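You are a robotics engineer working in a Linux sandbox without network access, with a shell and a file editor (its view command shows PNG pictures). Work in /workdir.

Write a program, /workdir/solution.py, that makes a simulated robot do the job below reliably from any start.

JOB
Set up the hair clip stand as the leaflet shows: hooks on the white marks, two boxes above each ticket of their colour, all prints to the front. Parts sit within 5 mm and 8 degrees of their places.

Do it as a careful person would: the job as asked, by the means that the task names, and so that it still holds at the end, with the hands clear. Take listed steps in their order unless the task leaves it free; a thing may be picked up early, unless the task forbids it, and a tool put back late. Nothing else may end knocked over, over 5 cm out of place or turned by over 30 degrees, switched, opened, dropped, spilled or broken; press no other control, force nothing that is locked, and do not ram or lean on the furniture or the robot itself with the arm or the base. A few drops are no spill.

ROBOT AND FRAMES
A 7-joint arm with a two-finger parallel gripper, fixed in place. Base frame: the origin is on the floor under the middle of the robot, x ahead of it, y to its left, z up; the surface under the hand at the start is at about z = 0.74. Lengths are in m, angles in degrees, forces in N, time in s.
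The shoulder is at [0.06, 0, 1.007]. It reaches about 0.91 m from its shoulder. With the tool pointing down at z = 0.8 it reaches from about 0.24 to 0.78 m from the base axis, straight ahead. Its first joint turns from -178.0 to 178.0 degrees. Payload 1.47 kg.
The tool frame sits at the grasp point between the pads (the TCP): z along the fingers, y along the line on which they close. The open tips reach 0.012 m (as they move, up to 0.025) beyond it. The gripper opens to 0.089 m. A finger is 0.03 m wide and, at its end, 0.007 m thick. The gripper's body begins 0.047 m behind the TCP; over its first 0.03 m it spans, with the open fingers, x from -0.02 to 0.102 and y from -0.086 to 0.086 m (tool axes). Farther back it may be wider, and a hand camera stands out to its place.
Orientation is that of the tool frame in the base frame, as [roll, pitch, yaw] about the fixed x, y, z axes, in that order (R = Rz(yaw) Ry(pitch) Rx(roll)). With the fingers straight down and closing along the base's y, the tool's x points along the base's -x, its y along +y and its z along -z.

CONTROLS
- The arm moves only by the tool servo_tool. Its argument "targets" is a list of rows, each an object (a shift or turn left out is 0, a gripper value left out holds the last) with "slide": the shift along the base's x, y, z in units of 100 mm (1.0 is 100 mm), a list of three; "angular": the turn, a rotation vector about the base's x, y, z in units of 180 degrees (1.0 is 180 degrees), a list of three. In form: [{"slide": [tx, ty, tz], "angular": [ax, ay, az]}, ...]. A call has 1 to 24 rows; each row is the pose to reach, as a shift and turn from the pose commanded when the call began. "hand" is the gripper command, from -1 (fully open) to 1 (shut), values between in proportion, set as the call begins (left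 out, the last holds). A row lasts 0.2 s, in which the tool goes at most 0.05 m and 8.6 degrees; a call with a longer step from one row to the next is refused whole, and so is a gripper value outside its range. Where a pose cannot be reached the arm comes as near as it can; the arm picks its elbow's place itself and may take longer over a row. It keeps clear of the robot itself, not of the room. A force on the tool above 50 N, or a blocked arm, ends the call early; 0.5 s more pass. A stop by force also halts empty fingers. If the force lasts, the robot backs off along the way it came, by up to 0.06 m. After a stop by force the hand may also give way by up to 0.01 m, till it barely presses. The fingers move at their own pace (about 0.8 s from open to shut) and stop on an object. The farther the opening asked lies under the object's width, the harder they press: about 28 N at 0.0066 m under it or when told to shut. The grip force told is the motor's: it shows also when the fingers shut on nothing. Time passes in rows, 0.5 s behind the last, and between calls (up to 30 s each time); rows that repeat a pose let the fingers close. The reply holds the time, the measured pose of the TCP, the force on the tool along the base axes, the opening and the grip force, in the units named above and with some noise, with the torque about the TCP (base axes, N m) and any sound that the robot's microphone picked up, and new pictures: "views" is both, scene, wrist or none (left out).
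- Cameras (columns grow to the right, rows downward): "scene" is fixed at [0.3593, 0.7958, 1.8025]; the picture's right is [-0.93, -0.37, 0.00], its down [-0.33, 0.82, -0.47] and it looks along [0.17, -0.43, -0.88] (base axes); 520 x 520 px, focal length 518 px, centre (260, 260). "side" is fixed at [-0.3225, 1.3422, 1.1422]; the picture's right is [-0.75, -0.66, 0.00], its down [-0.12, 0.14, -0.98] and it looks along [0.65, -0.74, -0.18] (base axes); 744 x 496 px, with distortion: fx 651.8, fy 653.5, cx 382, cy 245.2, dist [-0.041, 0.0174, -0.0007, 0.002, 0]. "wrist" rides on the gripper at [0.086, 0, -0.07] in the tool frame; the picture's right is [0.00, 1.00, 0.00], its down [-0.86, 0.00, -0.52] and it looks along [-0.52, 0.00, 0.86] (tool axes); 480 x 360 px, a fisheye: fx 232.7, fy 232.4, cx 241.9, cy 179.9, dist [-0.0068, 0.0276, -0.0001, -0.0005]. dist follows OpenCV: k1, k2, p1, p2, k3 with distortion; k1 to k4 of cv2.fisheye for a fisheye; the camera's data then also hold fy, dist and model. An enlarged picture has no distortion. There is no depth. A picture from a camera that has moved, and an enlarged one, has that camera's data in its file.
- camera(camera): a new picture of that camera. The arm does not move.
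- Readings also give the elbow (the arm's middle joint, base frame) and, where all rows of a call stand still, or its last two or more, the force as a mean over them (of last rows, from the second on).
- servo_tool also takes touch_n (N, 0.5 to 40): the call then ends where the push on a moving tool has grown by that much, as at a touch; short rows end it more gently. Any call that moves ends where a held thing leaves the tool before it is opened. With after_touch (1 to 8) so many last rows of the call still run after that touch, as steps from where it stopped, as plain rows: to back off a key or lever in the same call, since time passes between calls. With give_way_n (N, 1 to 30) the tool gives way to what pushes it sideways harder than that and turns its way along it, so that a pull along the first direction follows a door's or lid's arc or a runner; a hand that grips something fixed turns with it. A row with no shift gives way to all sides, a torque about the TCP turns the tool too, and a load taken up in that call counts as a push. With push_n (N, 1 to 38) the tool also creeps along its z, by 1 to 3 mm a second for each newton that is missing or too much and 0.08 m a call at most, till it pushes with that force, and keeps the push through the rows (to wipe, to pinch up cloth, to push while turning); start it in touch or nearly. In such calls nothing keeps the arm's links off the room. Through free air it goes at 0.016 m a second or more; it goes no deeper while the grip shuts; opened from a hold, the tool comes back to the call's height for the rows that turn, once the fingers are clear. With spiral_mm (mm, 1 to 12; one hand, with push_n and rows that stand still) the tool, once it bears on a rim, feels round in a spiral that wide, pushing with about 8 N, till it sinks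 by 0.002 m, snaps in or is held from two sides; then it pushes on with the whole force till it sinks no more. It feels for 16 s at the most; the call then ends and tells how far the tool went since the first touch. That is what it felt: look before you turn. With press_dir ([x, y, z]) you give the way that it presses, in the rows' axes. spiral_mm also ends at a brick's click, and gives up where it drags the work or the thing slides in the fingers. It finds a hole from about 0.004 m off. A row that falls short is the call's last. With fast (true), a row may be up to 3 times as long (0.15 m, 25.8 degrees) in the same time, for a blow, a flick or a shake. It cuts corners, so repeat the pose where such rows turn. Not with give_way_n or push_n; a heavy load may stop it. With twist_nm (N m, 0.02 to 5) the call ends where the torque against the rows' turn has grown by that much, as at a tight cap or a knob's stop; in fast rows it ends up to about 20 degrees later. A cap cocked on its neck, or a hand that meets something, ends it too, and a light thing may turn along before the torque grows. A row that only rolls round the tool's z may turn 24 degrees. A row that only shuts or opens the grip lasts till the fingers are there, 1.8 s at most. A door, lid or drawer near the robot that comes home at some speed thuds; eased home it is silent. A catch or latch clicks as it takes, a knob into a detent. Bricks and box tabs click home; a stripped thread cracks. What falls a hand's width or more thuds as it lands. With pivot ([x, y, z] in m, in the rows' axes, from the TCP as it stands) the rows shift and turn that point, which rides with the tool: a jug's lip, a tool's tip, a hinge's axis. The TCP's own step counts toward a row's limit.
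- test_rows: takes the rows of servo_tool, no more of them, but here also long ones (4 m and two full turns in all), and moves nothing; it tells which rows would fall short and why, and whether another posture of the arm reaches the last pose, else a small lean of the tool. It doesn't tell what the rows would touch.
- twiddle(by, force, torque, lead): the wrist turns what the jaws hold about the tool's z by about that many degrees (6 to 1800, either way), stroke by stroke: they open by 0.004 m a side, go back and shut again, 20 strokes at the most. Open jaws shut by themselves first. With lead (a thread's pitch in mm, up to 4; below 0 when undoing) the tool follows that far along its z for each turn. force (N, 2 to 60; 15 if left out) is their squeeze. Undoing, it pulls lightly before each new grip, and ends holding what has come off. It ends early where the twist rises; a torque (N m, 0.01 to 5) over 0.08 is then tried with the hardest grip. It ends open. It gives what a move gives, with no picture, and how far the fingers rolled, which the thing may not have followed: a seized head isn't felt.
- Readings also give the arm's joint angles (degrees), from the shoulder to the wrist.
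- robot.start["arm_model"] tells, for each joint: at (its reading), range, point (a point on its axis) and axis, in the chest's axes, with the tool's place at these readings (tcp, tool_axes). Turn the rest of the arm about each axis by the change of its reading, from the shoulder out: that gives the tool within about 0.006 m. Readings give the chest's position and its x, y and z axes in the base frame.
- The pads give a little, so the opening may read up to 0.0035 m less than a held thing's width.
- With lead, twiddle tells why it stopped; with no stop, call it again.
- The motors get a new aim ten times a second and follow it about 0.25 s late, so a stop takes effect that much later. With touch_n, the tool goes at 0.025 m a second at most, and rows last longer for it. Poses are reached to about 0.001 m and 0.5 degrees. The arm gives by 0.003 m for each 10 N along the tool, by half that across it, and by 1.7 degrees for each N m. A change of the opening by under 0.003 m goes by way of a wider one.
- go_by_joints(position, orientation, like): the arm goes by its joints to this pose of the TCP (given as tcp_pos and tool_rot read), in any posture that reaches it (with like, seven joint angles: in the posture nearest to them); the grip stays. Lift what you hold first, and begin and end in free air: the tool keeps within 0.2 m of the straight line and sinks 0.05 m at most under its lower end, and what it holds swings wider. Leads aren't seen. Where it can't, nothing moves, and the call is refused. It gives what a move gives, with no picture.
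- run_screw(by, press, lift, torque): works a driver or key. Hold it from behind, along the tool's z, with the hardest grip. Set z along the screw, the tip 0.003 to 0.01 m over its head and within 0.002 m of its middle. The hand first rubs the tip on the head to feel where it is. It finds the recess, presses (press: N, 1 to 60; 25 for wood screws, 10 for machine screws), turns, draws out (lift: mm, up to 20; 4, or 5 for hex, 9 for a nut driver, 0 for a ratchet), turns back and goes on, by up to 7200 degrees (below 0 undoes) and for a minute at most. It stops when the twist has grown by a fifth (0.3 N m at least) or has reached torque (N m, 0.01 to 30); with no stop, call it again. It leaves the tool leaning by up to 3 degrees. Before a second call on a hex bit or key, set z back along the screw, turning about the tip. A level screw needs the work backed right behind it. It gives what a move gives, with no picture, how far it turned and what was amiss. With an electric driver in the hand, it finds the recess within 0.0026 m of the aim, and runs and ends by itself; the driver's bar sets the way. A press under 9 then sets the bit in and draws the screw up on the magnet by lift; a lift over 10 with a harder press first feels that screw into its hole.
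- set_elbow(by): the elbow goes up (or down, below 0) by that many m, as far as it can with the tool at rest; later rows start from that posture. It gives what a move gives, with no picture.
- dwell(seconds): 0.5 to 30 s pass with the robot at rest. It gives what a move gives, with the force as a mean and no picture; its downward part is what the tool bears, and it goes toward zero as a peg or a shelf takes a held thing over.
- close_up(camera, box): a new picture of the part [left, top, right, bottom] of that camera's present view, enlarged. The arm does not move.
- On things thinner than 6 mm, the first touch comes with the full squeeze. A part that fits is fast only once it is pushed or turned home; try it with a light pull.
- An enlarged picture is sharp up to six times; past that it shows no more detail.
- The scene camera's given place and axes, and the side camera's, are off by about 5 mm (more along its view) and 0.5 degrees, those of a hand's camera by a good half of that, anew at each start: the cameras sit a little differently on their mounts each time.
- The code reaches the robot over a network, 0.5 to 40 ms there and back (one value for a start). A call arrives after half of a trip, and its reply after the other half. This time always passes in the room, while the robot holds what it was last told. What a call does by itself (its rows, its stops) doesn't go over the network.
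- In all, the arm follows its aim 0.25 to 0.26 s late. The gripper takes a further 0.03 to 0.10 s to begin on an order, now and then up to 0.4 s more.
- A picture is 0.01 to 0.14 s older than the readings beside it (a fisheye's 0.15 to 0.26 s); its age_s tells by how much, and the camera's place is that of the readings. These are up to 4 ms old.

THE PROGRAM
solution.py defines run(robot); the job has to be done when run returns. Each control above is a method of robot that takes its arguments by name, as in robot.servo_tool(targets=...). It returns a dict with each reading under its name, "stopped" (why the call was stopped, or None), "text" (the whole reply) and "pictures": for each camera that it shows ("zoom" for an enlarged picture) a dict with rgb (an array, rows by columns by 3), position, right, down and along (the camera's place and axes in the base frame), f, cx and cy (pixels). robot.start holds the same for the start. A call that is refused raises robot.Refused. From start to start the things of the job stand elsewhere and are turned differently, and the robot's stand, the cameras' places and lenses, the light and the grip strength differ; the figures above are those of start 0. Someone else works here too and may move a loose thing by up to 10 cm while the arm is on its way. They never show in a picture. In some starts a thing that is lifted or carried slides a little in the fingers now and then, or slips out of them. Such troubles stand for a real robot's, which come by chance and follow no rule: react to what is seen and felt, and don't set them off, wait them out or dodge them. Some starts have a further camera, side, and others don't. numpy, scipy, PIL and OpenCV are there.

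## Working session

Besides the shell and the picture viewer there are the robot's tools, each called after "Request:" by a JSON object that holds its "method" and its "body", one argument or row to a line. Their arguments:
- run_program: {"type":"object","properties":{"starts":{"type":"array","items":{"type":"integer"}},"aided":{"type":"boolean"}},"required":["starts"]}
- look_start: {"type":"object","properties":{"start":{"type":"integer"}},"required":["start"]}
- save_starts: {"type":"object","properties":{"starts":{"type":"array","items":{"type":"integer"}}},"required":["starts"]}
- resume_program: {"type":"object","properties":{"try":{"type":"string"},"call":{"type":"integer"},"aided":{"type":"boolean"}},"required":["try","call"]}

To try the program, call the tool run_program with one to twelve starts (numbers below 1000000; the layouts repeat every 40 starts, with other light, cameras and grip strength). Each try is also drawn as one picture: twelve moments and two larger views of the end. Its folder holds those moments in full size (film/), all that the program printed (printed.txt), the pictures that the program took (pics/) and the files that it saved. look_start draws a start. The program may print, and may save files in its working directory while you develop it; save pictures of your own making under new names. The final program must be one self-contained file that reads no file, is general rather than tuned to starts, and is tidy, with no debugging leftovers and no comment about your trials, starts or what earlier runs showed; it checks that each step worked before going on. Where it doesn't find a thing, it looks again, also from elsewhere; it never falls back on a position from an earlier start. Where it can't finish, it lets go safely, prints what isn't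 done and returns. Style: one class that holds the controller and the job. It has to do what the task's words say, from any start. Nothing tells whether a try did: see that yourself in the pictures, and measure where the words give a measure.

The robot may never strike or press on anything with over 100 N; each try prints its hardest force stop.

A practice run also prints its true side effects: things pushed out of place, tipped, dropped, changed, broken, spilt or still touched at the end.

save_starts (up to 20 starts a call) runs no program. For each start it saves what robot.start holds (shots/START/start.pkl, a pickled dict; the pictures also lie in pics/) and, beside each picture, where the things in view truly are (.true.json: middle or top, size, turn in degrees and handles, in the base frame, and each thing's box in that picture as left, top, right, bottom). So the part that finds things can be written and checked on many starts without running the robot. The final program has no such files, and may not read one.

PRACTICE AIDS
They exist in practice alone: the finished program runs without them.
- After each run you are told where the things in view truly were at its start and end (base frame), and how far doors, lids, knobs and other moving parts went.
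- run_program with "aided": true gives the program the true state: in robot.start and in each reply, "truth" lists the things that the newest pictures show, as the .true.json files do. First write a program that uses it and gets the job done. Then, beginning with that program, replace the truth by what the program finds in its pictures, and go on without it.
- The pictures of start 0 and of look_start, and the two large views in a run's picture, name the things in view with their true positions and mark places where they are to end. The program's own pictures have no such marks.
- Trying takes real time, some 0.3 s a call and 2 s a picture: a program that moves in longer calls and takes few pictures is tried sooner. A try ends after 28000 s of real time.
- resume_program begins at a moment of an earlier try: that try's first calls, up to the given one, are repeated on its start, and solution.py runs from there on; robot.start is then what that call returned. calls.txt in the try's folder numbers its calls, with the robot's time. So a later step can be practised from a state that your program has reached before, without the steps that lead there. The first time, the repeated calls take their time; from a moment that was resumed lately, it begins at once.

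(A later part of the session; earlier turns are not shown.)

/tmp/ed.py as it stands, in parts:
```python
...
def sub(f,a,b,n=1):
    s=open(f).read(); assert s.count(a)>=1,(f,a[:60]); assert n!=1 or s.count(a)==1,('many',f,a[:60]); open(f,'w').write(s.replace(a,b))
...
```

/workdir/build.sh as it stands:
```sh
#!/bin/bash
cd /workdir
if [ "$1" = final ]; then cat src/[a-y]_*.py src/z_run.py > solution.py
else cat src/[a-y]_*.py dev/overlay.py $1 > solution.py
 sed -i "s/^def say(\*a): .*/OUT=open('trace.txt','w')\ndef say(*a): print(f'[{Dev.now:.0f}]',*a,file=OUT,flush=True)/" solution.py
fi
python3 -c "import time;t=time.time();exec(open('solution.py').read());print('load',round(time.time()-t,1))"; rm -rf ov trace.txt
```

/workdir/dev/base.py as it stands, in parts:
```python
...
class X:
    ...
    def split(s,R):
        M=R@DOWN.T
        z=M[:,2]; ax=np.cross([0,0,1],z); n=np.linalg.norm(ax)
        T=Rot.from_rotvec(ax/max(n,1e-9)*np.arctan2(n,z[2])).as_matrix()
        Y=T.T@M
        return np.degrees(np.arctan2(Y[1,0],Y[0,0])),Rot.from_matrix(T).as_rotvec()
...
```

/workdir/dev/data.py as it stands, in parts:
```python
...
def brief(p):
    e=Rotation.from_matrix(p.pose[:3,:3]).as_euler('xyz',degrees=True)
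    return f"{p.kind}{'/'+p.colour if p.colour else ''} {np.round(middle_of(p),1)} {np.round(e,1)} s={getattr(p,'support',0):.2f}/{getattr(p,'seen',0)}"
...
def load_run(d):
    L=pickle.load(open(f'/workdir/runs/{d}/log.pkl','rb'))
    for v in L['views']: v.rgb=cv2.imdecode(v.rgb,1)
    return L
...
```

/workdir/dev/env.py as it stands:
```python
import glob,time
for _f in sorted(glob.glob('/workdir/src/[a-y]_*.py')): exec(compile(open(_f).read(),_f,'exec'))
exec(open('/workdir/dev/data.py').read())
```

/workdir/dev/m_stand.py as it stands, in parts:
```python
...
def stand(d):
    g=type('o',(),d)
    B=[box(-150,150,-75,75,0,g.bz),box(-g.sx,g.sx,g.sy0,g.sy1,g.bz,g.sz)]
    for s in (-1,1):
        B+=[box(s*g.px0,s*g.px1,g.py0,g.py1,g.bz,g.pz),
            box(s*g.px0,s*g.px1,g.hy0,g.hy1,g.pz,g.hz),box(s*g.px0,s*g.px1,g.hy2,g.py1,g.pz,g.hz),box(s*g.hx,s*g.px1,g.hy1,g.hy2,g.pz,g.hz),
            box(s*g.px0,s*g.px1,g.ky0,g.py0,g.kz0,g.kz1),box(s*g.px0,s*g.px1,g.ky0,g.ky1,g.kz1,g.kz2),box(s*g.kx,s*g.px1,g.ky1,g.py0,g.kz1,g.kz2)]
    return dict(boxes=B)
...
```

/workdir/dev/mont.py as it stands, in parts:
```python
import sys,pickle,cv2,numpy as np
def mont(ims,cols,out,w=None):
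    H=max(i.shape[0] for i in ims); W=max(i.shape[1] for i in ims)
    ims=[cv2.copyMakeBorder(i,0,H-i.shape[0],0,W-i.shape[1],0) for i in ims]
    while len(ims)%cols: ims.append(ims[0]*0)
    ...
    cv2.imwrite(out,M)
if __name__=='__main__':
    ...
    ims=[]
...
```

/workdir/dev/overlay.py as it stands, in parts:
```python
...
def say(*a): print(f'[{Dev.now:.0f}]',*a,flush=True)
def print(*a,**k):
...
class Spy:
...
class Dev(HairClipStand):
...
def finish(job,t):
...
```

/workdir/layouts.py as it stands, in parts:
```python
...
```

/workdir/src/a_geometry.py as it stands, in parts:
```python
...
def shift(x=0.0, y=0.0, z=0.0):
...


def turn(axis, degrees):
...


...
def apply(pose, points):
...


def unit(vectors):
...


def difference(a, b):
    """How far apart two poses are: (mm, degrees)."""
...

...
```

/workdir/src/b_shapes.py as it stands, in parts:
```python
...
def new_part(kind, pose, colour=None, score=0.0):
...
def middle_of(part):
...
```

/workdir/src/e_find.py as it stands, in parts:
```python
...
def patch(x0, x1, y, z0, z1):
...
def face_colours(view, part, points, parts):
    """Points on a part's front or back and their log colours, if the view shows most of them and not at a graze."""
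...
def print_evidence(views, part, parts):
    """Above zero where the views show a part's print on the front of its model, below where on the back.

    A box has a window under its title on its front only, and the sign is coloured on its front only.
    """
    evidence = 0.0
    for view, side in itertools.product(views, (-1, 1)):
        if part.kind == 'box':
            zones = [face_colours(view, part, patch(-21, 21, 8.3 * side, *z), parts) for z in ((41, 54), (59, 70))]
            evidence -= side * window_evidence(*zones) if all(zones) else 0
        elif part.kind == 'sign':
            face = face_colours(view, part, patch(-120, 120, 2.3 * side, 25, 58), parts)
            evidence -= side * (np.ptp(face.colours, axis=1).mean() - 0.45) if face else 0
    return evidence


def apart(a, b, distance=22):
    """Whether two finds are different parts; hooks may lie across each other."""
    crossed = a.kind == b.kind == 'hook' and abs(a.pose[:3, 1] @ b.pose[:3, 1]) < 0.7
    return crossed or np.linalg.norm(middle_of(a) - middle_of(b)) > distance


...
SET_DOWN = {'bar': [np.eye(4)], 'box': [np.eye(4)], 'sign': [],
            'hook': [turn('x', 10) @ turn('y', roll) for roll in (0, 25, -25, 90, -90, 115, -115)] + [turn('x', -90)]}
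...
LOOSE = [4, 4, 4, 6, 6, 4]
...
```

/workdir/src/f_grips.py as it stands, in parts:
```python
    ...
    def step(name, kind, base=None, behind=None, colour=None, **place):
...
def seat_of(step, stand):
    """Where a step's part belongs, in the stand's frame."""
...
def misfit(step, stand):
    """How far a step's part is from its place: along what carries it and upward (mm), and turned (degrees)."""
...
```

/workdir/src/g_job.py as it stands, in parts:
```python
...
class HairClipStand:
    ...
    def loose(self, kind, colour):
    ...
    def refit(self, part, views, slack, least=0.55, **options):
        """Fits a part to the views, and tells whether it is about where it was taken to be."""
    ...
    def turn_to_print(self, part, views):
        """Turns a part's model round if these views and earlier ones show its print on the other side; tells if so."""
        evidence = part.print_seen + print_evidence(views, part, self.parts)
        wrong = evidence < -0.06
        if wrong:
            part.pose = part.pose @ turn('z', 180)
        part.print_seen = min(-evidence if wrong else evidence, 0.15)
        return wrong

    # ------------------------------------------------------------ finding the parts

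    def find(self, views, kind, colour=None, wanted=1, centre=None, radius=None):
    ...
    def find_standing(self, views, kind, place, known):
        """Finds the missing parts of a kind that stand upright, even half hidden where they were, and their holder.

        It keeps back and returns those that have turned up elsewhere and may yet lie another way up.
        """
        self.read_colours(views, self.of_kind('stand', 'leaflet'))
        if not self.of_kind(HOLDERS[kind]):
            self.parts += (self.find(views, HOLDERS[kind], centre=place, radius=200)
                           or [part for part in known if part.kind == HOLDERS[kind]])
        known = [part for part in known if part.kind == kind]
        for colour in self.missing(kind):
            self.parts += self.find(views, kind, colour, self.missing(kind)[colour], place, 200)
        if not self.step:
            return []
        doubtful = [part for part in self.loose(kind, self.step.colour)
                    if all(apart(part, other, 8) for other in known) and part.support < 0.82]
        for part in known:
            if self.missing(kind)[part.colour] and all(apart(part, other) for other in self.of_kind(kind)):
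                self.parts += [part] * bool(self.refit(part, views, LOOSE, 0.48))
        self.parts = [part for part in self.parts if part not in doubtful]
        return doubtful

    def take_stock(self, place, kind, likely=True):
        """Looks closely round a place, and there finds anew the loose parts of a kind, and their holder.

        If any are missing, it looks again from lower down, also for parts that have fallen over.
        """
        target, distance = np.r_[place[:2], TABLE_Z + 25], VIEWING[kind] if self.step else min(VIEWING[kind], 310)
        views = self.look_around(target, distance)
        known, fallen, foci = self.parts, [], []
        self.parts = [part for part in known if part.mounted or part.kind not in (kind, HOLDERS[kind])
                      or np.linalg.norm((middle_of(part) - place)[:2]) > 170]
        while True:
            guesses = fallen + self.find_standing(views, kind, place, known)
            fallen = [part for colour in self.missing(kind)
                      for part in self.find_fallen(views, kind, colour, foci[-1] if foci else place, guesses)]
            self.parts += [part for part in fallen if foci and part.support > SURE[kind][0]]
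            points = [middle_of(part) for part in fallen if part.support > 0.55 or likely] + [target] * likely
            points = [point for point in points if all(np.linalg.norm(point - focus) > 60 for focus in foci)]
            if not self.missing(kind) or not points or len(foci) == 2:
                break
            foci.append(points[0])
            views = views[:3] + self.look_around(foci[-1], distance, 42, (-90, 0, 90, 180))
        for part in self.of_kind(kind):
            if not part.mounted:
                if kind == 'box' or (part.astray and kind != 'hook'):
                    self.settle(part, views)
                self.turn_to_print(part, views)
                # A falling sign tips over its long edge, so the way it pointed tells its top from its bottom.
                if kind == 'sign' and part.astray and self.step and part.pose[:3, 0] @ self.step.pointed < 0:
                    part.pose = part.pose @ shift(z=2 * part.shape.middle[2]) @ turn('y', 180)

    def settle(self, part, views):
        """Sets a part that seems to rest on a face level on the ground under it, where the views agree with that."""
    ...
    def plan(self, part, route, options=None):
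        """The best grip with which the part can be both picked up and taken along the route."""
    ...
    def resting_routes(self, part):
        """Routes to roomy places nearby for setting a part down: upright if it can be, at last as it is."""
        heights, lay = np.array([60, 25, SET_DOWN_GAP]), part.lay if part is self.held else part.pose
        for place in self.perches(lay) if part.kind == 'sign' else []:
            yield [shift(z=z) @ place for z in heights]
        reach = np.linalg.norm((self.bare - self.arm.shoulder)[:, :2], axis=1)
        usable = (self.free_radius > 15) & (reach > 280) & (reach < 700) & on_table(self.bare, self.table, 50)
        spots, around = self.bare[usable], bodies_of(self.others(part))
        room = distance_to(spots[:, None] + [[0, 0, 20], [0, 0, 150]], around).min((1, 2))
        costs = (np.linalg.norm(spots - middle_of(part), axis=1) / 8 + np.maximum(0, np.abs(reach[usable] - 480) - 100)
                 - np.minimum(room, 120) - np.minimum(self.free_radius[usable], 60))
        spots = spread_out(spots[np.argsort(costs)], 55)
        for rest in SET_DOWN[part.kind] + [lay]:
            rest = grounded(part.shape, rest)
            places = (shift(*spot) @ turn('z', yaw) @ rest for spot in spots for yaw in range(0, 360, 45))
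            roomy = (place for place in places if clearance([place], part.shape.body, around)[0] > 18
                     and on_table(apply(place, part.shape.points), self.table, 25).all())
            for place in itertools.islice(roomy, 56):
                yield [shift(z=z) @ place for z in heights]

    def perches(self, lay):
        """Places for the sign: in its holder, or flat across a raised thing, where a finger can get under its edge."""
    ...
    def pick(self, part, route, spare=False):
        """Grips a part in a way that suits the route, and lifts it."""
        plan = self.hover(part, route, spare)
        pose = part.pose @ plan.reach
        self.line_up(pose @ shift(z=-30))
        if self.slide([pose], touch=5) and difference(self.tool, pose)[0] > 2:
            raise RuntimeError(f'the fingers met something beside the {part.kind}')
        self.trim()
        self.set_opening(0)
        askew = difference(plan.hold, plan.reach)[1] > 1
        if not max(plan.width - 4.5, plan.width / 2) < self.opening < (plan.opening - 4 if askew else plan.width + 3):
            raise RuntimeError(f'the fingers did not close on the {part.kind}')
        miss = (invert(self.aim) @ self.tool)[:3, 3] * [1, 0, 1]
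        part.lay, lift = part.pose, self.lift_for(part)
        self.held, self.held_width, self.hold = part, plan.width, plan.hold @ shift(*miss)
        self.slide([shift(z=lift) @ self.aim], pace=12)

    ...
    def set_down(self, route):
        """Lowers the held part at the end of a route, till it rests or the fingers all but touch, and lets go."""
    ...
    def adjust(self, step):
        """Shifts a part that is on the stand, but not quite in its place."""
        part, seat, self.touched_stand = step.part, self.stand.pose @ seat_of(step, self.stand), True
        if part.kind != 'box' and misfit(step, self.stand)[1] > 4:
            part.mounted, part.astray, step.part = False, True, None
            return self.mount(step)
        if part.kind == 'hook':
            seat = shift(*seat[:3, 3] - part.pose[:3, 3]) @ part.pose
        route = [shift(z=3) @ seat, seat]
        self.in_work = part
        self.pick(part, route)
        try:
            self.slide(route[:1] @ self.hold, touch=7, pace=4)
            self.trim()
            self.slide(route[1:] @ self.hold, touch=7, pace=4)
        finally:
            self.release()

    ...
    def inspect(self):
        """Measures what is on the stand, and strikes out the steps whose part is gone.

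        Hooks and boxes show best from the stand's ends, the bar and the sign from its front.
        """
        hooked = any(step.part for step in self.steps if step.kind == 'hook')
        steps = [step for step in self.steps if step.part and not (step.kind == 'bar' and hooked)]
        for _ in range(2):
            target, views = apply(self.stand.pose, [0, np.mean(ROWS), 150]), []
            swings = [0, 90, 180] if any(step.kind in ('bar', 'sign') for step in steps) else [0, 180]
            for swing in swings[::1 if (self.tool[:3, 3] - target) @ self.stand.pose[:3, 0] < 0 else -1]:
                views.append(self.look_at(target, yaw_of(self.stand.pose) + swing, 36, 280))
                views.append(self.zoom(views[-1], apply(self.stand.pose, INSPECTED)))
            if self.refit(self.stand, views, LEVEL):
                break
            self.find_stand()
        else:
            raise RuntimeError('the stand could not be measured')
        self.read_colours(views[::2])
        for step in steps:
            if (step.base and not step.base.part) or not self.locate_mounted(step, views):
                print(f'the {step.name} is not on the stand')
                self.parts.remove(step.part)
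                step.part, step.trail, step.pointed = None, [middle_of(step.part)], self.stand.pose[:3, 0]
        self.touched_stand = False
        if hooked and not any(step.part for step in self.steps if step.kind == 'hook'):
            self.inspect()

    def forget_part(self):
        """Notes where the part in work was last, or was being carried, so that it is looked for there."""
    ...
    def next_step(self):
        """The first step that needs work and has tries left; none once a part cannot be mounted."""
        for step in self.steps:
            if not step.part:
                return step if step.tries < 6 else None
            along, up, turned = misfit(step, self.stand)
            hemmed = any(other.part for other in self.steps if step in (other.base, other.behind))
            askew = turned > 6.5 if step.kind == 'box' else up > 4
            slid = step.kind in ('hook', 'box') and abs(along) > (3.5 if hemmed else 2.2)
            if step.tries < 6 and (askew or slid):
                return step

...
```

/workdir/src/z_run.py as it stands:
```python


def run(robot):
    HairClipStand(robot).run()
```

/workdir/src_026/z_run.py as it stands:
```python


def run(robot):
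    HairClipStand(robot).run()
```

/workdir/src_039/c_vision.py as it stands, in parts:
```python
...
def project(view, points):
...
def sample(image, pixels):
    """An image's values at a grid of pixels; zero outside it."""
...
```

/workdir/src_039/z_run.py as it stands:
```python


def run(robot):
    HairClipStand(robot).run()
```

```bash
cd /workdir && cat > /tmp/s.py <<'E'
exec(open('/workdir/dev/env.py').read())
rows=[]
for d in ['040_start71','040_start66','039_start52','039_start79','039_start60','026_start16','026_start19','020_start1','020_start25','023_start11']:
    L=load_run(d); e=[e for e in L['log'] if e[0]=='fit' and any(p[0]=='sign' for p in e[2]) and len(e[2])>1][-1]
    p=new_part(*[p for p in e[2] if p[0]=='sign'][0]); best=None
    for n,c in zip(e[1],e[4]):
        v=L['views'][n]; v.camera=c
        if v.fisheye is None: continue
        k=-unit(c[:3,3]-middle_of(p))@p.pose[:3,1]
        if best is None or k>best[0]: best=k,v
    g=np.dstack(np.meshgrid(np.linspace(-135,135,400),[-2.],np.linspace(62,0,92),indexing='ij')).reshape(-1,3) if 0 else np.array([[(x,-2,z) for x in np.linspace(-135,135,400)] for z in np.linspace(62,0,92)])
    rows.append(sample(best[1].rgb,project(best[1],apply(p.pose,g)))); print(d,round(best[0],2))
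cv2.imwrite('/workdir/v/a.png',np.hstack([np.vstack(rows[:5]),np.vstack(rows[5:])])[...,::-1])
E
python3 /tmp/s.py
```

```text
040_start71 0.85
040_start66 0.73
039_start52 0.85
039_start79 0.86
039_start60 0.85
026_start16 0.85
026_start19 0.85
020_start1 0.85
020_start25 0.73
023_start11 0.85
```

View /workdir/v/a.png

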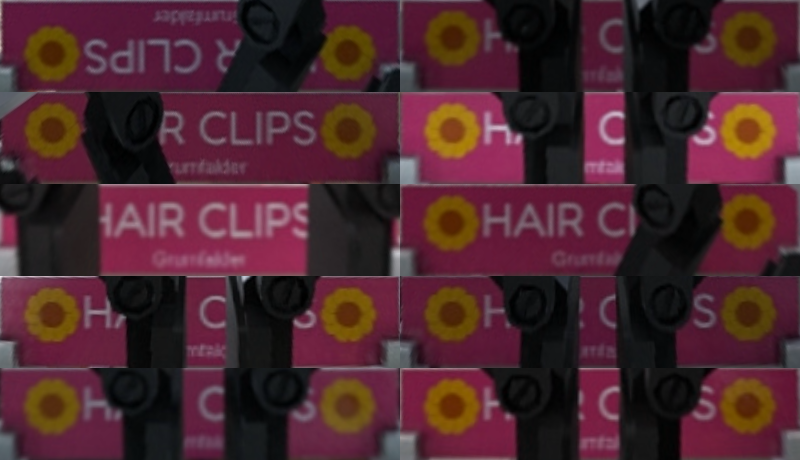

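```bash
cd /workdir && python3 - <<'E'
exec(open('dev/ed.py').read())
sub('src/e_find.py',"""def apart(a, b""","""def upright_evidence(views, sign, parts):
    \"\"\"Above zero where the views show the sign's two yellow flowers nearer the top of its model, below where not.\"\"\"
    evidence = 0.0
    for view, x in itertools.product(views, (-100, 100)):
        high, low = (face_colours(view, sign, patch(x - 7, x + 7, -2.3, z - 3, z + 3), parts) for z in (49, 13))
        if high and low:
            evidence += (high.colours.mean(0) - low.colours.mean(0)) @ [0, 1, -1]
    return evidence


def upended(sign):
    \"\"\"The sign's pose with top and bottom exchanged.\"\"\"
    return sign.pose @ shift(z=2 * sign.shape.middle[2]) @ turn('y', 180)


def apart(a, b""")
f='src/g_job.py'
sub(f,"""        \"\"\"Turns a part's model round if these views and earlier ones show its print on the other side; tells if so.\"\"\"""",
"""        \"\"\"Turns a part's model till its print is where these views and earlier ones show it; tells if it had to.\"\"\"""")
sub(f,"""        part.print_seen = min(-evidence if wrong else evidence, 0.15)
        return wrong
""","""        part.print_seen = min(-evidence if wrong else evidence, 0.15)
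        if part.kind == 'sign' and upright_evidence(views, part, self.parts) < -0.7:
            part.pose, wrong = upended(part), True
        return wrong
""")
sub(f,"""                self.turn_to_print(part, views)
                # A falling sign tips over its long edge, so the way it pointed tells its top from its bottom.
                if kind == 'sign' and part.astray and self.step and part.pose[:3, 0] @ self.step.pointed < 0:
                    part.pose = part.pose @ shift(z=2 * part.shape.middle[2]) @ turn('y', 180)
""","""                self.turn_to_print(part, views)
                # A sign that shows only its back has most likely tipped over its long edge, pointing as it did.
                if kind == 'sign' and part.astray and self.step and part.pose[:3, 0] @ self.step.pointed < 0:
                    if upright_evidence(views, part, self.parts) < 0.7:
                        part.pose = upended(part)
""")
sub(f,"""        for place in self.perches(lay) if part.kind == 'sign' else []:
            yield [shift(z=z) @ place for z in heights]
""","""        if part.kind == 'sign':
            yield from ([shift(z=z) @ place for z in heights] for place in self.perches(lay))
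            if lay[2, 2] < -0.9:  # a sign that stands on its head is let tip onto its back
                lay = lay @ turn('x', 30)
""")
sub(f,"""        part, seat, self.touched_stand = step.part, self.stand.pose @ seat_of(step, self.stand), True
        if part.kind != 'box' and misfit(step, self.stand)[1] > 4:
""","""        part, seat, self.touched_stand = step.part, self.stand.pose @ seat_of(step, self.stand), True
        if part.kind != 'box' and askew(step, self.stand):
""")
sub(f,"""            along, up, turned = misfit(step, self.stand)
            hemmed = any(other.part for other in self.steps if step in (other.base, other.behind))
            askew = turned > 6.5 if step.kind == 'box' else up > 4
            slid = step.kind in ('hook', 'box') and abs(along) > (3.5 if hemmed else 2.2)
            if step.tries < 6 and (askew or slid):
""","""            hemmed = any(other.part for other in self.steps if step in (other.base, other.behind))
            slid = step.kind in ('hook', 'box') and abs(misfit(step, self.stand)[0]) > (3.5 if hemmed else 2.2)
            if step.tries < 6 and (slid or askew(step, self.stand)):
""")
sub(f,"""                step.part, step.trail, step.pointed = None, [middle_of(step.part)], self.stand.pose[:3, 0]
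""","""                step.part, step.trail, step.pointed = None, [middle_of(step.part)], self.stand.pose[:3, 0]
            elif step.kind == 'sign':
                self.turn_to_print(step.part, views)
""")
sub(f,"""        askew = difference(plan.hold, plan.reach)[1] > 1
        if not max(plan.width - 4.5, plan.width / 2) < self.opening < (plan.opening - 4 if askew else plan.width + 3):""",
"""        rolled = difference(plan.hold, plan.reach)[1] > 1
        if not max(plan.width - 4.5, plan.width / 2) < self.opening < (plan.opening - 4 if rolled else plan.width + 3):""")
sub(f,"self.refit(part, views, LOOSE, 0.48))","self.refit(part, views, LOOSE, 0.43))")
s=open('src/f_grips.py').read().rstrip('\n')
open('src/f_grips.py','w').write(s+'''


def askew(step, stand):
    """Whether a step's part is twisted on its rod, or else sits too high or the wrong way round."""
    _, up, turned = misfit(step, stand)
    return turned > 6.5 if step.kind == 'box' else up > 4 or turned > 90


''')
E
grep -n "askew" src/f_grips.py | cut -c1-120
cat > /tmp/s.py <<'E'
exec(open('/workdir/dev/env.py').read())
for d in ['040_start71','040_start66','039_start52','039_start79','039_start60','039_start63','026_start16','026_start19','020_start1','020_start25','023_start11','036_start63','036_start47']:
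    L=load_run(d); out=[]
    for e in L['log']:
        S=[p for p in e[2] if p[0]=='sign']
        if not S: continue
        p=new_part(*S[0]); V=[L['views'][n] for n in e[1]]
        for v,c in zip(V,e[4]): v.camera=c
        O=[p]+[new_part(*q[:3]) for q in list(e[3])+list(e[2]) if q[0]!='sign']
        pe=print_evidence(V,p,O)
        if pe<-0.06: p.pose=p.pose@turn('z',180)
        u=upright_evidence(V,p,O)
        if u or len(e[2])>1: out.append(f"{e[0][:3]}{'I'*(len(e[2])>1)}:{pe:.1f}/{u:.1f}")
    print(d,*out)
E
python3 /tmp/s.py
```

```text
20:    roll, they stand askew, meet the part both at once and tip it into line as they shut.
29:        askew, opening, extra = turn('x', roll) @ level, width + 2 * gap, cost
32:            middle, span, overlap = straddle(rim - [0, y, z], askew, 5 * np.sqrt(1 - sine ** 2) + 15 * sine)
35:            askew, opening = askew @ shift(y=middle), np.ceil(span + 2 * max(2, gap - abs(roll) / 7))
42:                groups[opening] += [(point @ level @ flip, point @ askew @ flip, total) for flip in FLIPS]
213:def askew(step, stand):
040_start71 fitI:1.7/-10.1 fitI:2.5/-13.1
040_start66 fin:2.0/6.2 fitI:1.6/13.1
039_start52 fin:0.4/0.0 fitI:2.0/7.3 fitI:0.9/7.4
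039_start79 fin:0.0/0.9 fitI:1.5/10.9
039_start60 fin:0.0/1.8 fal:1.0/-7.5 fal:-2.8/-18.4 fal:0.6/6.6 fal:2.0/16.4 fal:-0.4/5.7 fal:1.9/-15.4 fal:1.4/-11.8 fitI:1.1/5.5 fitI:1.5/7.6
039_start63 fin:-0.4/0.5 fitI:2.1/9.7
026_start16 fin:0.3/1.6 fitI:1.9/7.0
026_start19 fin:0.8/1.9 fitI:2.5/10.3
020_start1 fin:0.9/1.2 fitI:1.6/10.5
020_start25 fin:1.7/3.6 fitI:0.9/7.4
023_start11 fin:0.0/2.3 fitI:1.7/7.8
036_start63 fin:-0.4/0.5 fal:1.2/8.4 fal:2.7/20.0 fal:1.2/8.9 fal:-3.1/-20.2 fal:1.4/10.0 fal:-3.2/-21.9
036_start47 fin:0.0/1.8 fin:0.8/0.7 fitI:1.3/6.8 fitI:0.9/5.5
```

```bash
cd /workdir && sed -i 's/^def askew(step/def crooked(step/' src/f_grips.py && sed -i 's/askew(step, self.stand)/crooked(step, self.stand)/; s/upright_evidence(views, part, self.parts) < -0.7/upright_evidence(views, part, self.parts) < -2/; s/upright_evidence(views, part, self.parts) < 0.7/upright_evidence(views, part, self.parts) < 2/' src/g_job.py && cat > dev/x_flip.py <<'E'

class Flipper(Dev):
    def survey(s,*a):
        super().survey(*a); s.steps=s.steps[-1:]; s.step=s.steps[0]
        part=s.in_work=s.loose('sign',None)[0]; SET_DOWN['sign']=[turn('x',30)]; s.perches=lambda lay:[]
        route=next(r for r in s.resting_routes(part) if s.plan(part,r)); SET_DOWN['sign']=[]; del s.perches
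        s.pick(part,route); s.set_down(route); s.forget_part(); s.step.pointed=-s.step.pointed; say('FLIPPED')
    def drag(s,part): say('== DRAG',brief(part)); super().drag(part)
MAXTRIES=5
def run(robot):
    t=time.time(); job=Dev.job=Flipper(Spy(robot))
    try: job.run()
    except Exception: say(traceback.format_exc()); _print('CRASH',traceback.format_exc()[-200:])
    finish(job,t)
E
./build.sh dev/x_flip.py
```

```text
load 2.9
```

Request:
{"method": "run_program", "body": {
  "starts": [12,30],
  "aided": true
}}

```text
start 12: the program ran to its end; ended at 481 s after 256 calls; force stops 0; side effects: none; picture: runs/041_start12/film.png
truly, at the start (base frame, m): peg stand middle [0.525, 0.159, 0.85], turned -137.0 degrees; hook bar middle [0.419, 0.554, 0.755], turned 3.0 degrees; header sign middle [0.438, -0.305, 0.775], turned -155.0 degrees; bar hook middle [0.372, 0.419, 0.773], turned 7.0 degrees; hair clip box middle [0.364, -0.123, 0.794], turned -96.0 degrees; hair clip box middle [0.496, -0.137, 0.794], turned -96.0 degrees; bar hook middle [0.427, 0.425, 0.773], turned 7.0 degrees; hair clip box middle [0.321, -0.119, 0.794], turned -96.0 degrees; hair clip box middle [0.452, -0.132, 0.794], turned -96.0 degrees; bar hook middle [0.482, 0.431, 0.773], turned 7.0 degrees; hair clip box middle [0.408, -0.128, 0.794], turned -96.0 degrees; hair clip box middle [0.539, -0.141, 0.794], turned -96.0 degrees; slotted carton middle [0.43, -0.13, 0.756], turned -96.0 degrees; sign holder middle [0.438, -0.305, 0.75], turned 25.0 degrees
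truly, at the end (base frame, m): peg stand middle [0.525, 0.159, 0.85], turned -137.0 degrees; hook bar middle [0.419, 0.554, 0.755], turned 3.0 degrees; header sign middle [0.562, 0.118, 0.971], turned -137.0 degrees; bar hook middle [0.372, 0.419, 0.773], turned 7.0 degrees; hair clip box middle [0.364, -0.123, 0.794], turned -96.0 degrees; hair clip box middle [0.496, -0.137, 0.794], turned -96.0 degrees; bar hook middle [0.427, 0.425, 0.773], turned 7.0 degrees; hair clip box middle [0.321, -0.119, 0.794], turned -96.0 degrees; hair clip box middle [0.452, -0.132, 0.794], turned -96.0 degrees; bar hook middle [0.482, 0.431, 0.773], turned 7.0 degrees; hair clip box middle [0.408, -0.128, 0.794], turned -96.0 degrees; hair clip box middle [0.539, -0.141, 0.794], turned -96.0 degrees; hook holder middle [0.423, 0.455, 0.762], turned 7.0 degrees; leaflet middle [0.726, 0.556, 0.873], turned -85.0 degrees
the sign slipped out of the fingers
DONE 481s s3

start 30: the program ran to its end; ended at 520 s after 304 calls; force stops 0; side effects: none; picture: runs/041_start30/film.png
truly, at the start (base frame, m): peg stand middle [0.351, 0.379, 0.85], turned 169.0 degrees; hook bar middle [-0.001, 0.675, 0.755], turned 35.0 degrees; header sign middle [0.658, 0.12, 0.775], turned -155.0 degrees; bar hook middle [0.142, 0.524, 0.773], turned 75.0 degrees; hair clip box middle [0.505, 0.178, 0.794], turned -49.0 degrees; hair clip box middle [0.605, 0.264, 0.794], turned -49.0 degrees; bar hook middle [0.156, 0.577, 0.773], turned 75.0 degrees; hair clip box middle [0.472, 0.15, 0.794], turned -49.0 degrees; hair clip box middle [0.572, 0.236, 0.794], turned -49.0 degrees; bar hook middle [0.171, 0.63, 0.773], turned 75.0 degrees; hair clip box middle [0.538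, 0.207, 0.794], turned -49.0 degrees; hair clip box middle [0.639, 0.293, 0.794], turned -49.0 degrees; hook holder middle [0.127, 0.585, 0.762], turned 75.0 degrees; bar holder middle [-0.001, 0.675, 0.745], turned 35.0 degrees
truly, at the end (base frame, m): peg stand middle [0.351, 0.379, 0.85], turned 169.0 degrees; hook bar middle [-0.001, 0.675, 0.755], turned 35.0 degrees; header sign middle [0.341, 0.325, 0.971], turned 169.0 degrees; bar hook middle [0.142, 0.524, 0.773], turned 75.0 degrees; hair clip box middle [0.505, 0.178, 0.794], turned -49.0 degrees; hair clip box middle [0.605, 0.264, 0.794], turned -49.0 degrees; bar hook middle [0.156, 0.577, 0.773], turned 75.0 degrees; hair clip box middle [0.472, 0.15, 0.794], turned -49.0 degrees; hair clip box middle [0.572, 0.236, 0.794], turned -49.0 degrees; bar hook middle [0.171, 0.63, 0.773], turned 75.0 degrees; hair clip box middle [0.538, 0.207, 0.794], turned -49.0 degrees; hair clip box middle [0.639, 0.293, 0.794], turned -49.0 degrees; hook holder middle [0.127, 0.585, 0.762], turned 75.0 degrees; slotted carton middle [0.555, 0.221, 0.756], turned -49.0 degrees
the sign slipped out of the fingers
DONE 520s s4
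```

```bash
cd /workdir && for n in 12 30; do echo "--$n"; grep "FLIP\|PRINT\|== REGRIP\|== DRAG\|ADJUST\|BUG\|GAVE\|inspect v\|errs\|grip \|plan cost" runs/041_start$n/trace.txt | cut -c1-115; done;  grep -B12 "PRINT the sign slipped" runs/041_start12/trace.txt | cut -c1-130
```

```text
--12
[101] plan cost 1.1 [-0.  0. 54.] [ 0.  0. -1.] [-39.  11.   0. 123.  -0.  46. -64.]
[107]   grip 3.9 F [0.5, 0.4, 0.6]
[118] FLIPPED
[145] == REGRIP sign [629.7   0.2 747.2] [98.2  0.   0.9] s=0.61/657
[145] == DRAG sign [629.7   0.2 747.2] [98.2  0.   0.9] s=0.61/657
[152]   grip 0.0 F [0.4, -0.1, -0.7]
[191] == REGRIP sign [645.    5.3 742. ] [90.  0.  1.] s=0.90/604
[203] plan cost 12.4 [ 0. 19. 31.] [-0. -1.  0.] [ 1. 31.  0. 99.  0. 50. -0.]
[210]   grip 61.9 F [-0.4, -0.8, 1.8]
[268] plan cost 20.4 [-57.  12.  74.] [-0.17 -0.55 -0.82] [-15.  60.   0.  62. -42.  98.  54.]
[273]   grip 9.6 F [0.6, 0.6, 5.1]
[298]   inspect v 50 stand 0.78 si 0.8 0.2 179.9 s91
[298]    errs [-1.   0.6  0.1] y43 t180
[298] == ADJUST sign
[298] == REGRIP sign [561.7 116.9 970.9] [179.6  -0.1  42.7] s=0.91/255
[310] plan cost 10.5 [-80.   0.  11.] [-0.  0.  1.] [  8.  -7.   0. 111.  -0.  76. 146.]
[314]   grip 3.9 F [0.7, -0.4, 0.6]
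[357] == REGRIP sign [259.8 311.4 742. ] [-90.    0.   80.2] s=0.90/704
[372] plan cost 12.0 [ -0. -19.  31.] [ 0.  1. -0.] [ 57.  -4.   0. 149.   0.  35. -23.]
[376]   grip 61.7 F [-0.4, 0.5, -0.4]
[383] PRINT the sign slipped out of the fingers
[397]   inspect v 67 stand 0.83 
[397]    errs 
[445] plan cost 21.5 [ 57. -11.  67.] [ 0.17  0.58 -0.8 ] [-15.  56.   0.  69. -43.  93.  54.]
[452]   grip 12.2 F [0.0, 0.4, 7.6]
[481]   inspect v 84 stand 0.78 si 0.9 0.2 0.4 s94
[481]    errs [ 1.1  0.6 -0.1] y-137 t0
--30
[94] plan cost 1.5 [-3.  0. 53.] [ 0.17  0.   -0.98] [ 12.  45.   0.  68.  -2.  77. -12.]
[98]   grip 3.8 F [-0.5, 0.9, 0.5]
[112] FLIPPED
[139] == REGRIP sign [484.6  52.6 742. ] [ 90.   -0.  -46.6] s=0.93/724
[152] plan cost 16.5 [70. 19. 31.] [-0. -1.  0.] [   0.   13.    0.  127.   -0.   40. -133.]
[159]   grip 62.1 F [-0.3, 0.7, -0.5]
[213] plan cost 29.2 [87. 13. 69.] [-0.34 -0.58 -0.74] [  3.  24.   0. 123. 146.  25. 127.]
[217]   grip 8.2 F [1.0, -1.1, 4.3]
[249]   inspect v 43 stand 0.78 si -1.2 9.8 175.8 s74
[249]    errs [-0.5  0.7 -0.6] y-11 t176
[249] == ADJUST sign
[249] == REGRIP sign [341.3 323.4 981.6] [179.8  -4.3 -10.7] s=0.74/250
[269] plan cost 10.5 [-80.   0.  11.] [-0.  0.  1.] [  62.  -18.    0.  121.   -4.   76. -106.]
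[277]   grip 4.3 F [-1.1, 1.8, 0.2]
[317] == REGRIP sign [313.8 622.5 742. ] [-90.   -0.  -60.4] s=0.93/737
[334] plan cost 11.9 [ -0. -19.  31.] [ 0.  1. -0.] [ 68.  49.   0.  68.  -0.  62. 128.]
[339]   grip 62.0 F [-0.2, 0.3, -0.1]
[347] PRINT the sign slipped out of the fingers
[359]   inspect v 60 stand 0.80 
[359]    errs 
[390] == REGRIP sign [733.5 205.8 754.8] [-104.6    1.8   32.9] s=0.91/767
[404] plan cost 10.6 [ -0. -19.  31.] [ 0.  1. -0.] [ 23.  57.   0.  55. -16.  68.  -4.]
[410]   grip 61.9 F [0.6, 0.0, 0.1]
[459] plan cost 34.6 [-87. -13.  69.] [ 0.34  0.58 -0.74] [ 43.  30. -40. 127. 143.  35. -35.]
[465]   grip 8.3 F [1.0, -1.9, 3.6]
[488]   inspect v 86 stand 0.81 si 1.2 9.7 4.2 s28
[488]    errs [-0.   0.3  0.4] y170 t4
[488] == ADJUST sign
[496] plan cost 0.5 [-0.  0. 54.] [ 0.  0. -1.] [ 47.  -7.   0. 109.   3.  81.  57.]
[500]   grip 3.8 F [-0.2, 0.8, -0.1]
[520]   inspect v 98 stand 0.80 si -0.1 0.2 0.3 s94
[520]    errs [0.7 0.8 0.9] y169 t0
[357]   fit sign [259.8 311.4 742. ] [-90.    0.   80.2] s=0.90/704 d [-0.2 -0.   0. ] [-0.  0.  0.] v [58, 59, 60] ERR [-0.7 -0. 
[357]   print sign 3.98
[357] == REGRIP sign [259.8 311.4 742. ] [-90.    0.   80.2] s=0.90/704
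[357] == hover sign [259.8 311.4 742. ] [-90.    0.   80.2] s=0.90/704 call 190
[372]   fit sign [260.4 310.6 742. ] [-90.    0.   80.2] s=0.99/102 d [-0.8 -0.  -0.7] [0. 0. 0.] v [65, 66] ERR [-1.5 -0.   0.4] 
[372]   print sign 1.68
[372] plan cost 12.0 [ -0. -19.  31.] [ 0.  1. -0.] [ 57.  -4.   0. 149.   0.  35. -23.]
[375]   slide free end-goal [ 0.3  0.3 -0. ] F [0.3 0.2 0.2] T [-0.02 -0.04 -0.01]
[376]   grip 61.7 F [-0.4, 0.5, -0.4]
[381]   TRUTH new header sign [0.449, -0.306, 0.762] -60.0 90
[383]   stopped: the held thing left the tool; the commanded pose i [-3.9, -7.2, -0.5] at [0.4622, -0.2571, 1.0217] call 201
[383]    heard: thud
[383] PRINT the sign slipped out of the fingers
```

```bash
cd /workdir && sed -i '1,2{/^$/d}' src/z_run.py && ./build.sh final && cp -r src src_042 && awk 'length>120' solution.py | wc -l; grep -n -B4 "^def run(robot" solution.py; python3 - <<'E'
import re
s=open('solution.py').read()
print([s[:m.start()].count('\n')+1 for m in re.finditer(r'\n{4,}',s)])
print([s[:m.start()].count('\n')+1 for m in re.finditer(r'[^\n]\n\n?(def|class|# ---)',s)])
E
cat dev/judge.py
```

```text
load 3.5
0
2102-        for step in self.steps:
2103-            along, up, turned = misfit(step, self.stand) if step.part else [np.inf] * 3
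2104-            if np.hypot(along, up) > 5 or turned > 8:
2105-                print(f'Not done: the {step.name} is not in its place.')
2106:def run(robot):
[]
[21, 136, 214, 342, 385, 506, 1109, 2105]
"""python3 dev/judge.py RUN : the end state against the places, from the newest truth in each log."""
import sys,glob,pickle,numpy as np
exec(open('/workdir/dev/env.py').read())
for d in sorted(glob.glob(f'/workdir/runs/{sys.argv[1]}_start*'),key=lambda d:int(d.split('start')[1])):
    try: L=pickle.load(open(d+'/log.pkl','rb'))
    except Exception: print(d,'no log'); continue
    t=open(d+'/trace.txt').read().split('\n')
    ins=[l for l in t if 'inspect v' in l]
    print(d.split('/')[-1],'adj',sum('ADJUST' in l for l in t),'regrip',sum('REGRIP' in l for l in t),'|',' '.join(x.split()[0][0]+x.split()[1] for x in ins[-1].split('stand')[1][5:].split('|')) if ins and '|' in ins[-1] else '', t[-2].split('real')[-1])
```

```bash
cd /workdir && python3 - <<'E'
import glob
for f in sorted(glob.glob('src/*.py')):
    s=open(f).read().strip('\n'); open(f,'w').write(s+('\n' if 'z_run' in f else '\n\n\n'))
E
./build.sh final; cp src/* src_042/; sed -n 19,23p solution.py; sed -n 134,139p solution.py; tail -5 solution.py; grep -n "Dev\|say(\|open(\|pickle\|start [0-9]\|trial\b" solution.py | head
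```

```text
load 3.7


# ---------------------------------------------------------------- geometry

def shift(x=0.0, y=0.0, z=0.0):


# ---------------------------------------------------------------- arm

def read_arm(start):
    """The arm's joint axes and tool at the start readings, in the base frame."""
                print(f'Not done: the {step.name} is not in its place.')


def run(robot):
    HairClipStand(robot).run()
1268:        trial = way = np.insert(way, range(1, len(way)), (way[1:] + way[:-1]) / 2, axis=0)
1271:            margins = self.margins_along(trial)
1274:                way, least = trial, cost
1277:            trial, (first, last) = way.copy(), np.sort(random.integers(1, len(way) - 1, 2))
1279:            trial[first:last + 1] = np.clip(trial[first:last + 1] + change, low, high)
```

Request:
{"method": "run_program", "body": {
  "starts": [100,101,102,103]
}}

```text
start 100: the program ran to its end; ended at 736 s after 495 calls; force stops 0; side effects: none; picture: runs/042_start100/film.png
truly, at the start (base frame, m): peg stand middle [0.481, 0.221, 0.85], turned 86.0 degrees; hook bar middle [0.421, 0.612, 0.755], turned 2.0 degrees; header sign middle [0.461, -0.23, 0.775], turned -173.0 degrees; bar hook middle [0.395, 0.466, 0.773], turned -7.0 degrees; hair clip box middle [0.358, -0.124, 0.794], turned -72.0 degrees; hair clip box middle [0.484, -0.084, 0.794], turned -72.0 degrees; bar hook middle [0.449, 0.46, 0.773], turned -7.0 degrees; hair clip box middle [0.316, -0.138, 0.794], turned -72.0 degrees; hair clip box middle [0.442, -0.097, 0.794], turned -72.0 degrees; bar hook middle [0.504, 0.454, 0.773], turned -7.0 degrees; hair clip box middle [0.4, -0.111, 0.794], turned -72.0 degrees; hair clip box middle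 [0.526, -0.07, 0.794], turned -72.0 degrees; hook holder middle [0.453, 0.49, 0.762], turned -7.0 degrees; bar holder middle [0.421, 0.612, 0.745], turned 2.0 degrees
truly, at the end (base frame, m): peg stand middle [0.481, 0.221, 0.85], turned 86.0 degrees; hook bar middle [0.451, 0.223, 0.901], turned -94.0 degrees; header sign middle [0.426, 0.225, 0.971], turned 86.0 degrees; bar hook middle [0.486, 0.137, 0.898], turned 86.0 degrees; hair clip box middle [0.506, 0.136, 0.854], turned 87.0 degrees; hair clip box middle [0.484, 0.137, 0.853], turned 86.0 degrees; bar hook middle [0.492, 0.221, 0.898], turned 86.0 degrees; hair clip box middle [0.512, 0.22, 0.854], turned 86.0 degrees; hair clip box middle [0.49, 0.222, 0.853], turned 86.0 degrees; bar hook middle [0.497, 0.304, 0.898], turned 86.0 degrees; hair clip box middle [0.518, 0.303, 0.854], turned 87.0 degrees; hair clip box middle [0.496, 0.304, 0.853], turned 86.0 degrees; hook holder middle [0.453, 0.492, 0.762], turned -6.0 degrees
the box did not go in
the box is not where it was
there is no way to grip the box

start 101: the program ran to its end; ended at 541 s after 383 calls; force stops 0; side effects: none; picture: runs/042_start101/film.png
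truly, at the start (base frame, m): peg stand middle [0.533, 0.158, 0.85], turned 92.0 degrees; hook bar middle [0.517, 0.704, 0.751], turned 153.0 degrees; header sign middle [0.541, -0.228, 0.775], turned 169.0 degrees; bar hook middle [0.454, 0.484, 0.754], turned -143.0 degrees; hair clip box middle [0.345, -0.065, 0.794], turned -97.0 degrees; hair clip box middle [0.476, -0.08, 0.794], turned -97.0 degrees; bar hook middle [0.525, 0.432, 0.773], turned -24.0 degrees; hair clip box middle [0.302, -0.06, 0.794], turned -97.0 degrees; hair clip box middle [0.433, -0.075, 0.794], turned -97.0 degrees; bar hook middle [0.575, 0.41, 0.773], turned -24.0 degrees; hair clip box middle [0.389, -0.07, 0.794], turned -97.0 degrees; hair clip box middle [0.52, -0.085, 0.794], turned -97.0 degrees; bar holder middle [0.456, 0.59, 0.745], turned 0.0 degrees; hook holder middle [0.537, 0.46, 0.762], turned -24.0 degrees
truly, at the end (base frame, m): peg stand middle [0.533, 0.158, 0.85], turned 92.0 degrees; hook bar middle [0.503, 0.157, 0.901], turned -88.0 degrees; header sign middle [0.478, 0.157, 0.971], turned 92.0 degrees; bar hook middle [0.543, 0.161, 0.898], turned 92.0 degrees; hair clip box middle [0.546, 0.074, 0.853], turned 92.0 degrees; hair clip box middle [0.567, 0.075, 0.854], turned 92.0 degrees; bar hook middle [0.539, 0.244, 0.898], turned 92.0 degrees; hair clip box middle [0.565, 0.162, 0.854], turned 93.0 degrees; hair clip box middle [0.541, 0.161, 0.853], turned 93.0 degrees; bar hook middle [0.547, 0.074, 0.898], turned 92.0 degrees; hair clip box middle [0.536, 0.244, 0.853], turned 92.0 degrees; hair clip box middle [0.56, 0.245, 0.854], turned 93.0 degrees; hook holder middle [0.537, 0.459, 0.762], turned -24.0 degrees; leaflet middle [0.778,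 0.543, 0.873], turned -97.0 degrees; slotted carton middle [0.41, -0.072, 0.756], turned -97.0 degrees

start 102: the program ran to its end; ended at 549 s after 379 calls; force stops 0; side effects: none; picture: runs/042_start102/film.png
truly, at the start (base frame, m): peg stand middle [0.542, 0.284, 0.85], turned -166.0 degrees; hook bar middle [0.244, 0.514, 0.751], turned 85.0 degrees; header sign middle [0.393, -0.093, 0.775], turned 157.0 degrees; bar hook middle [0.317, 0.525, 0.773], turned -31.0 degrees; hair clip box middle [0.468, 0.043, 0.794], turned -91.0 degrees; hair clip box middle [0.6, 0.04, 0.794], turned -91.0 degrees; bar hook middle [0.364, 0.496, 0.773], turned -31.0 degrees; hair clip box middle [0.424, 0.043, 0.794], turned -91.0 degrees; hair clip box middle [0.556, 0.041, 0.794], turned -91.0 degrees; bar hook middle [0.41, 0.468, 0.773], turned -31.0 degrees; hair clip box middle [0.512, 0.042, 0.794], turned -91.0 degrees; hair clip box middle [0.644, 0.039, 0.794], turned -91.0 degrees
truly, at the end (base frame, m): peg stand middle [0.542, 0.284, 0.85], turned -166.0 degrees; hook bar middle [0.551, 0.255, 0.901], turned 14.0 degrees; header sign middle [0.556, 0.23, 0.971], turned -166.0 degrees; bar hook middle [0.541, 0.294, 0.898], turned -166.0 degrees; hair clip box middle [0.619, 0.335, 0.854], turned -166.0 degrees; hair clip box middle [0.624, 0.312, 0.853], turned -166.0 degrees; bar hook middle [0.624, 0.314, 0.898], turned -166.0 degrees; hair clip box middle [0.537, 0.313, 0.854], turned -167.0 degrees; hair clip box middle [0.542, 0.292, 0.853], turned -166.0 degrees; bar hook middle [0.459, 0.274, 0.898], turned -166.0 degrees; hair clip box middle [0.46, 0.271, 0.853], turned -166.0 degrees; hair clip box middle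 [0.454, 0.294, 0.854], turned -166.0 degrees; slotted carton middle [0.533, 0.041, 0.756], turned -91.0 degrees; hook holder middle [0.38, 0.523, 0.762], turned -31.0 degrees; leaflet middle [0.747, 0.622, 0.873], turned -90.0 degrees

start 103: the program ran to its end; ended at 744 s after 511 calls; force stops 0; side effects: none; picture: runs/042_start103/film.png
truly, at the start (base frame, m): peg stand middle [0.478, 0.326, 0.85], turned 179.0 degrees; hook bar middle [0.491, 0.644, 0.751], turned 180.0 degrees; header sign middle [0.553, 0.0, 0.775], turned 161.0 degrees; bar hook middle [0.341, 0.52, 0.773], turned 14.0 degrees; hair clip box middle [0.37, 0.161, 0.794], turned -98.0 degrees; hair clip box middle [0.501, 0.144, 0.794], turned -98.0 degrees; bar hook middle [0.394, 0.533, 0.773], turned 14.0 degrees; hair clip box middle [0.327, 0.167, 0.794], turned -98.0 degrees; hair clip box middle [0.458, 0.15, 0.794], turned -98.0 degrees; bar hook middle [0.484, 0.555, 0.753], turned 84.0 degrees; hair clip box middle [0.414, 0.156, 0.794], turned -98.0 degrees; hair clip box middle [0.545, 0.138, 0.794], turned -98.0 degrees; slotted carton middle [0.436, 0.153, 0.756], turned -98.0 degrees; hook holder middle [0.387, 0.563, 0.762], turned 14.0 degrees
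truly, at the end (base frame, m): peg stand middle [0.478, 0.326, 0.85], turned 179.0 degrees; hook bar middle [0.477, 0.296, 0.901], turned 179.0 degrees; header sign middle [0.476, 0.271, 0.971], turned 179.0 degrees; bar hook middle [0.395, 0.338, 0.898], turned 179.0 degrees; hair clip box middle [0.564, 0.333, 0.853], turned 178.0 degrees; hair clip box middle [0.565, 0.355, 0.854], turned 179.0 degrees; bar hook middle [0.564, 0.334, 0.898], turned 179.0 degrees; hair clip box middle [0.48, 0.356, 0.854], turned 179.0 degrees; hair clip box middle [0.48, 0.334, 0.853], turned 179.0 degrees; bar hook middle [0.48, 0.336, 0.898], turned 179.0 degrees; hair clip box middle [0.396, 0.359, 0.854], turned 178.0 degrees; hair clip box middle [0.395, 0.337, 0.853], turned 179.0 degrees; slotted carton middle [0.434, 0.152, 0.756], turned -98.0 degrees; hook holder middle [0.387, 0.563, 0.762], turned 13.0 degrees
the hook slipped out of the fingers
```

```bash
cd /workdir && ls runs/042_start100 runs/042_start100/film; ls runs/042_start100/pics | tail -8; tail -3 runs/042_start100/calls.txt; python3 -c "
from PIL import Image; import glob
print(Image.open('runs/042_start100/film.png').size,[Image.open(f).size for f in sorted(glob.glob('runs/042_start100/film/*'))[-3:]])"; grep -n "goal\|place" dev/data.py | head -5
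```

```text
runs/042_start100:
calls.txt
film
film.png
pics
printed.txt
solution.py

runs/042_start100/film:
00_0s.png
01_25s.png
02_69s.png
03_97s.png
04_125s.png
05_181s.png
06_230s.png
07_321s.png
08_399s.png
09_504s.png
10_697s.png
11_736s.png
539_wrist.json
539_wrist.png
540_zoom.json
540_zoom.png
543_wrist.json
543_wrist.png
544_zoom.json
544_zoom.png
493 735.6 s go_by_joints
494 736.3 s servo_tool
495 736.3 s close_up
(1280, 1000) [(640, 400), (640, 400), (640, 400)]
```

```bash
cd /workdir && cat > dev/ends.py <<'E'
"""python3 dev/ends.py RUN : the last front view of each try"""
import sys,glob,cv2,numpy as np
T=[]
for d in sorted(glob.glob(f'/workdir/runs/{sys.argv[1]}_start*'),key=lambda d:int(d.split('start')[1])):
    w=sorted(glob.glob(d+'/pics/*_wrist.png'),key=lambda f:int(f.split('/')[-1].split('_')[0]))[-2]
    a=cv2.imread(w); a=np.clip(a*(110/a.mean()),0,255).astype(np.uint8); cv2.putText(a,d.split('start')[1],(5,22),0,0.7,(255,255,0),2); T.append(a)
while len(T)%2: T.append(T[0]*0)
cv2.imwrite('/workdir/v/a.png',np.vstack([np.hstack(T[i:i+2]) for i in range(0,len(T),2)]))
E
python3 dev/ends.py 042
cat > dev/chk.py <<'E'
"""python3 dev/chk.py 'name sx sy yaw | kind x y z yaw | ...' (mm) : errors against the places"""
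import sys,numpy as np
G={'r':[(0,30.3,901)],'s':[(0,55.2,971)],'h':[(x,-10.7,898) for x in(-85,0,85)],'b':[(x,y,z) for x in(-85,0,85) for y,z in((-7.2,853),(-30.2,854))]}
for line in sys.stdin:
    if not line.strip(): continue
    a=[p.split() for p in line.split('|')]; sx,sy,t=map(float,a[0][1:]); c,s=np.cos(np.radians(t)),np.sin(np.radians(t)); E=[]; A=[]; used=set()
    for k,x,y,z,w in a[1:]:
        d=np.array([float(x)-sx,float(y)-sy]); p=np.array([c*d[0]+s*d[1],-s*d[0]+c*d[1],float(z)]); g=min(G[k],key=lambda g:np.linalg.norm(p-g)); used.add((k,g))
        m=180 if k=='r' else 360; E.append(np.linalg.norm(p-g)); A.append(abs((float(w)-t+m/2)%m-m/2))
    print(a[0][0],len(used),'places; worst',round(max(E),1),'mm',max(A),'deg',np.round(E,1))
E
python3 dev/chk.py <<'E'
100 481 221 86|r 451 223 901 -94|s 426 225 971 86|h 486 137 898 86|b 506 136 854 87|b 484 137 853 86|h 492 221 898 86|b 512 220 854 86|b 490 222 853 86|h 497 304 898 86|b 518 303 854 87|b 496 304 853 86
101 533 158 92|r 503 157 901 -88|s 478 157 971 92|h 543 161 898 92|b 546 74 853 92|b 567 75 854 92|h 539 244 898 92|b 565 162 854 93|b 541 161 853 93|h 547 74 898 92|b 536 244 853 92|b 560 245 854 93
102 542 284 -166|r 551 255 901 14|s 556 230 971 -166|h 541 294 898 -166|b 619 335 854 -166|b 624 312 853 -166|h 624 314 898 -166|b 537 313 854 -167|b 542 292 853 -166|h 459 274 898 -166|b 460 271 853 -166|b 454 294 854 -166
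103 478 326 179|r 477 296 901 179|s 476 271 971 179|h 395 338 898 179|b 564 333 853 178|b 565 355 854 179|h 564 334 898 179|b 480 356 854 179|b 480 334 853 179|h 480 336 898 179|b 396 359 854 178|b 395 337 853 179
E
```

```text
100 11 places; worst 2.4 mm 1.0 deg [0.3 0.2 1.6 2.1 2.2 0.8 1.4 2.4 1.2 1.2 2.3]
101 11 places; worst 3.5 mm 1.0 deg [0.3 0.9 2.7 2.9 1.2 1.9 3.5 2.9 0.7 1.5 1. ]
102 11 places; worst 2.3 mm 1.0 deg [1.7 0.8 1.6 2.2 1.3 2.3 2.3 2.  2.1 2.3 2.2]
103 11 places; worst 3.0 mm 1.0 deg [0.6 1.1 1.8 1.6 1.5 1.5 1.5 2.  1.9 2.8 3. ]
```

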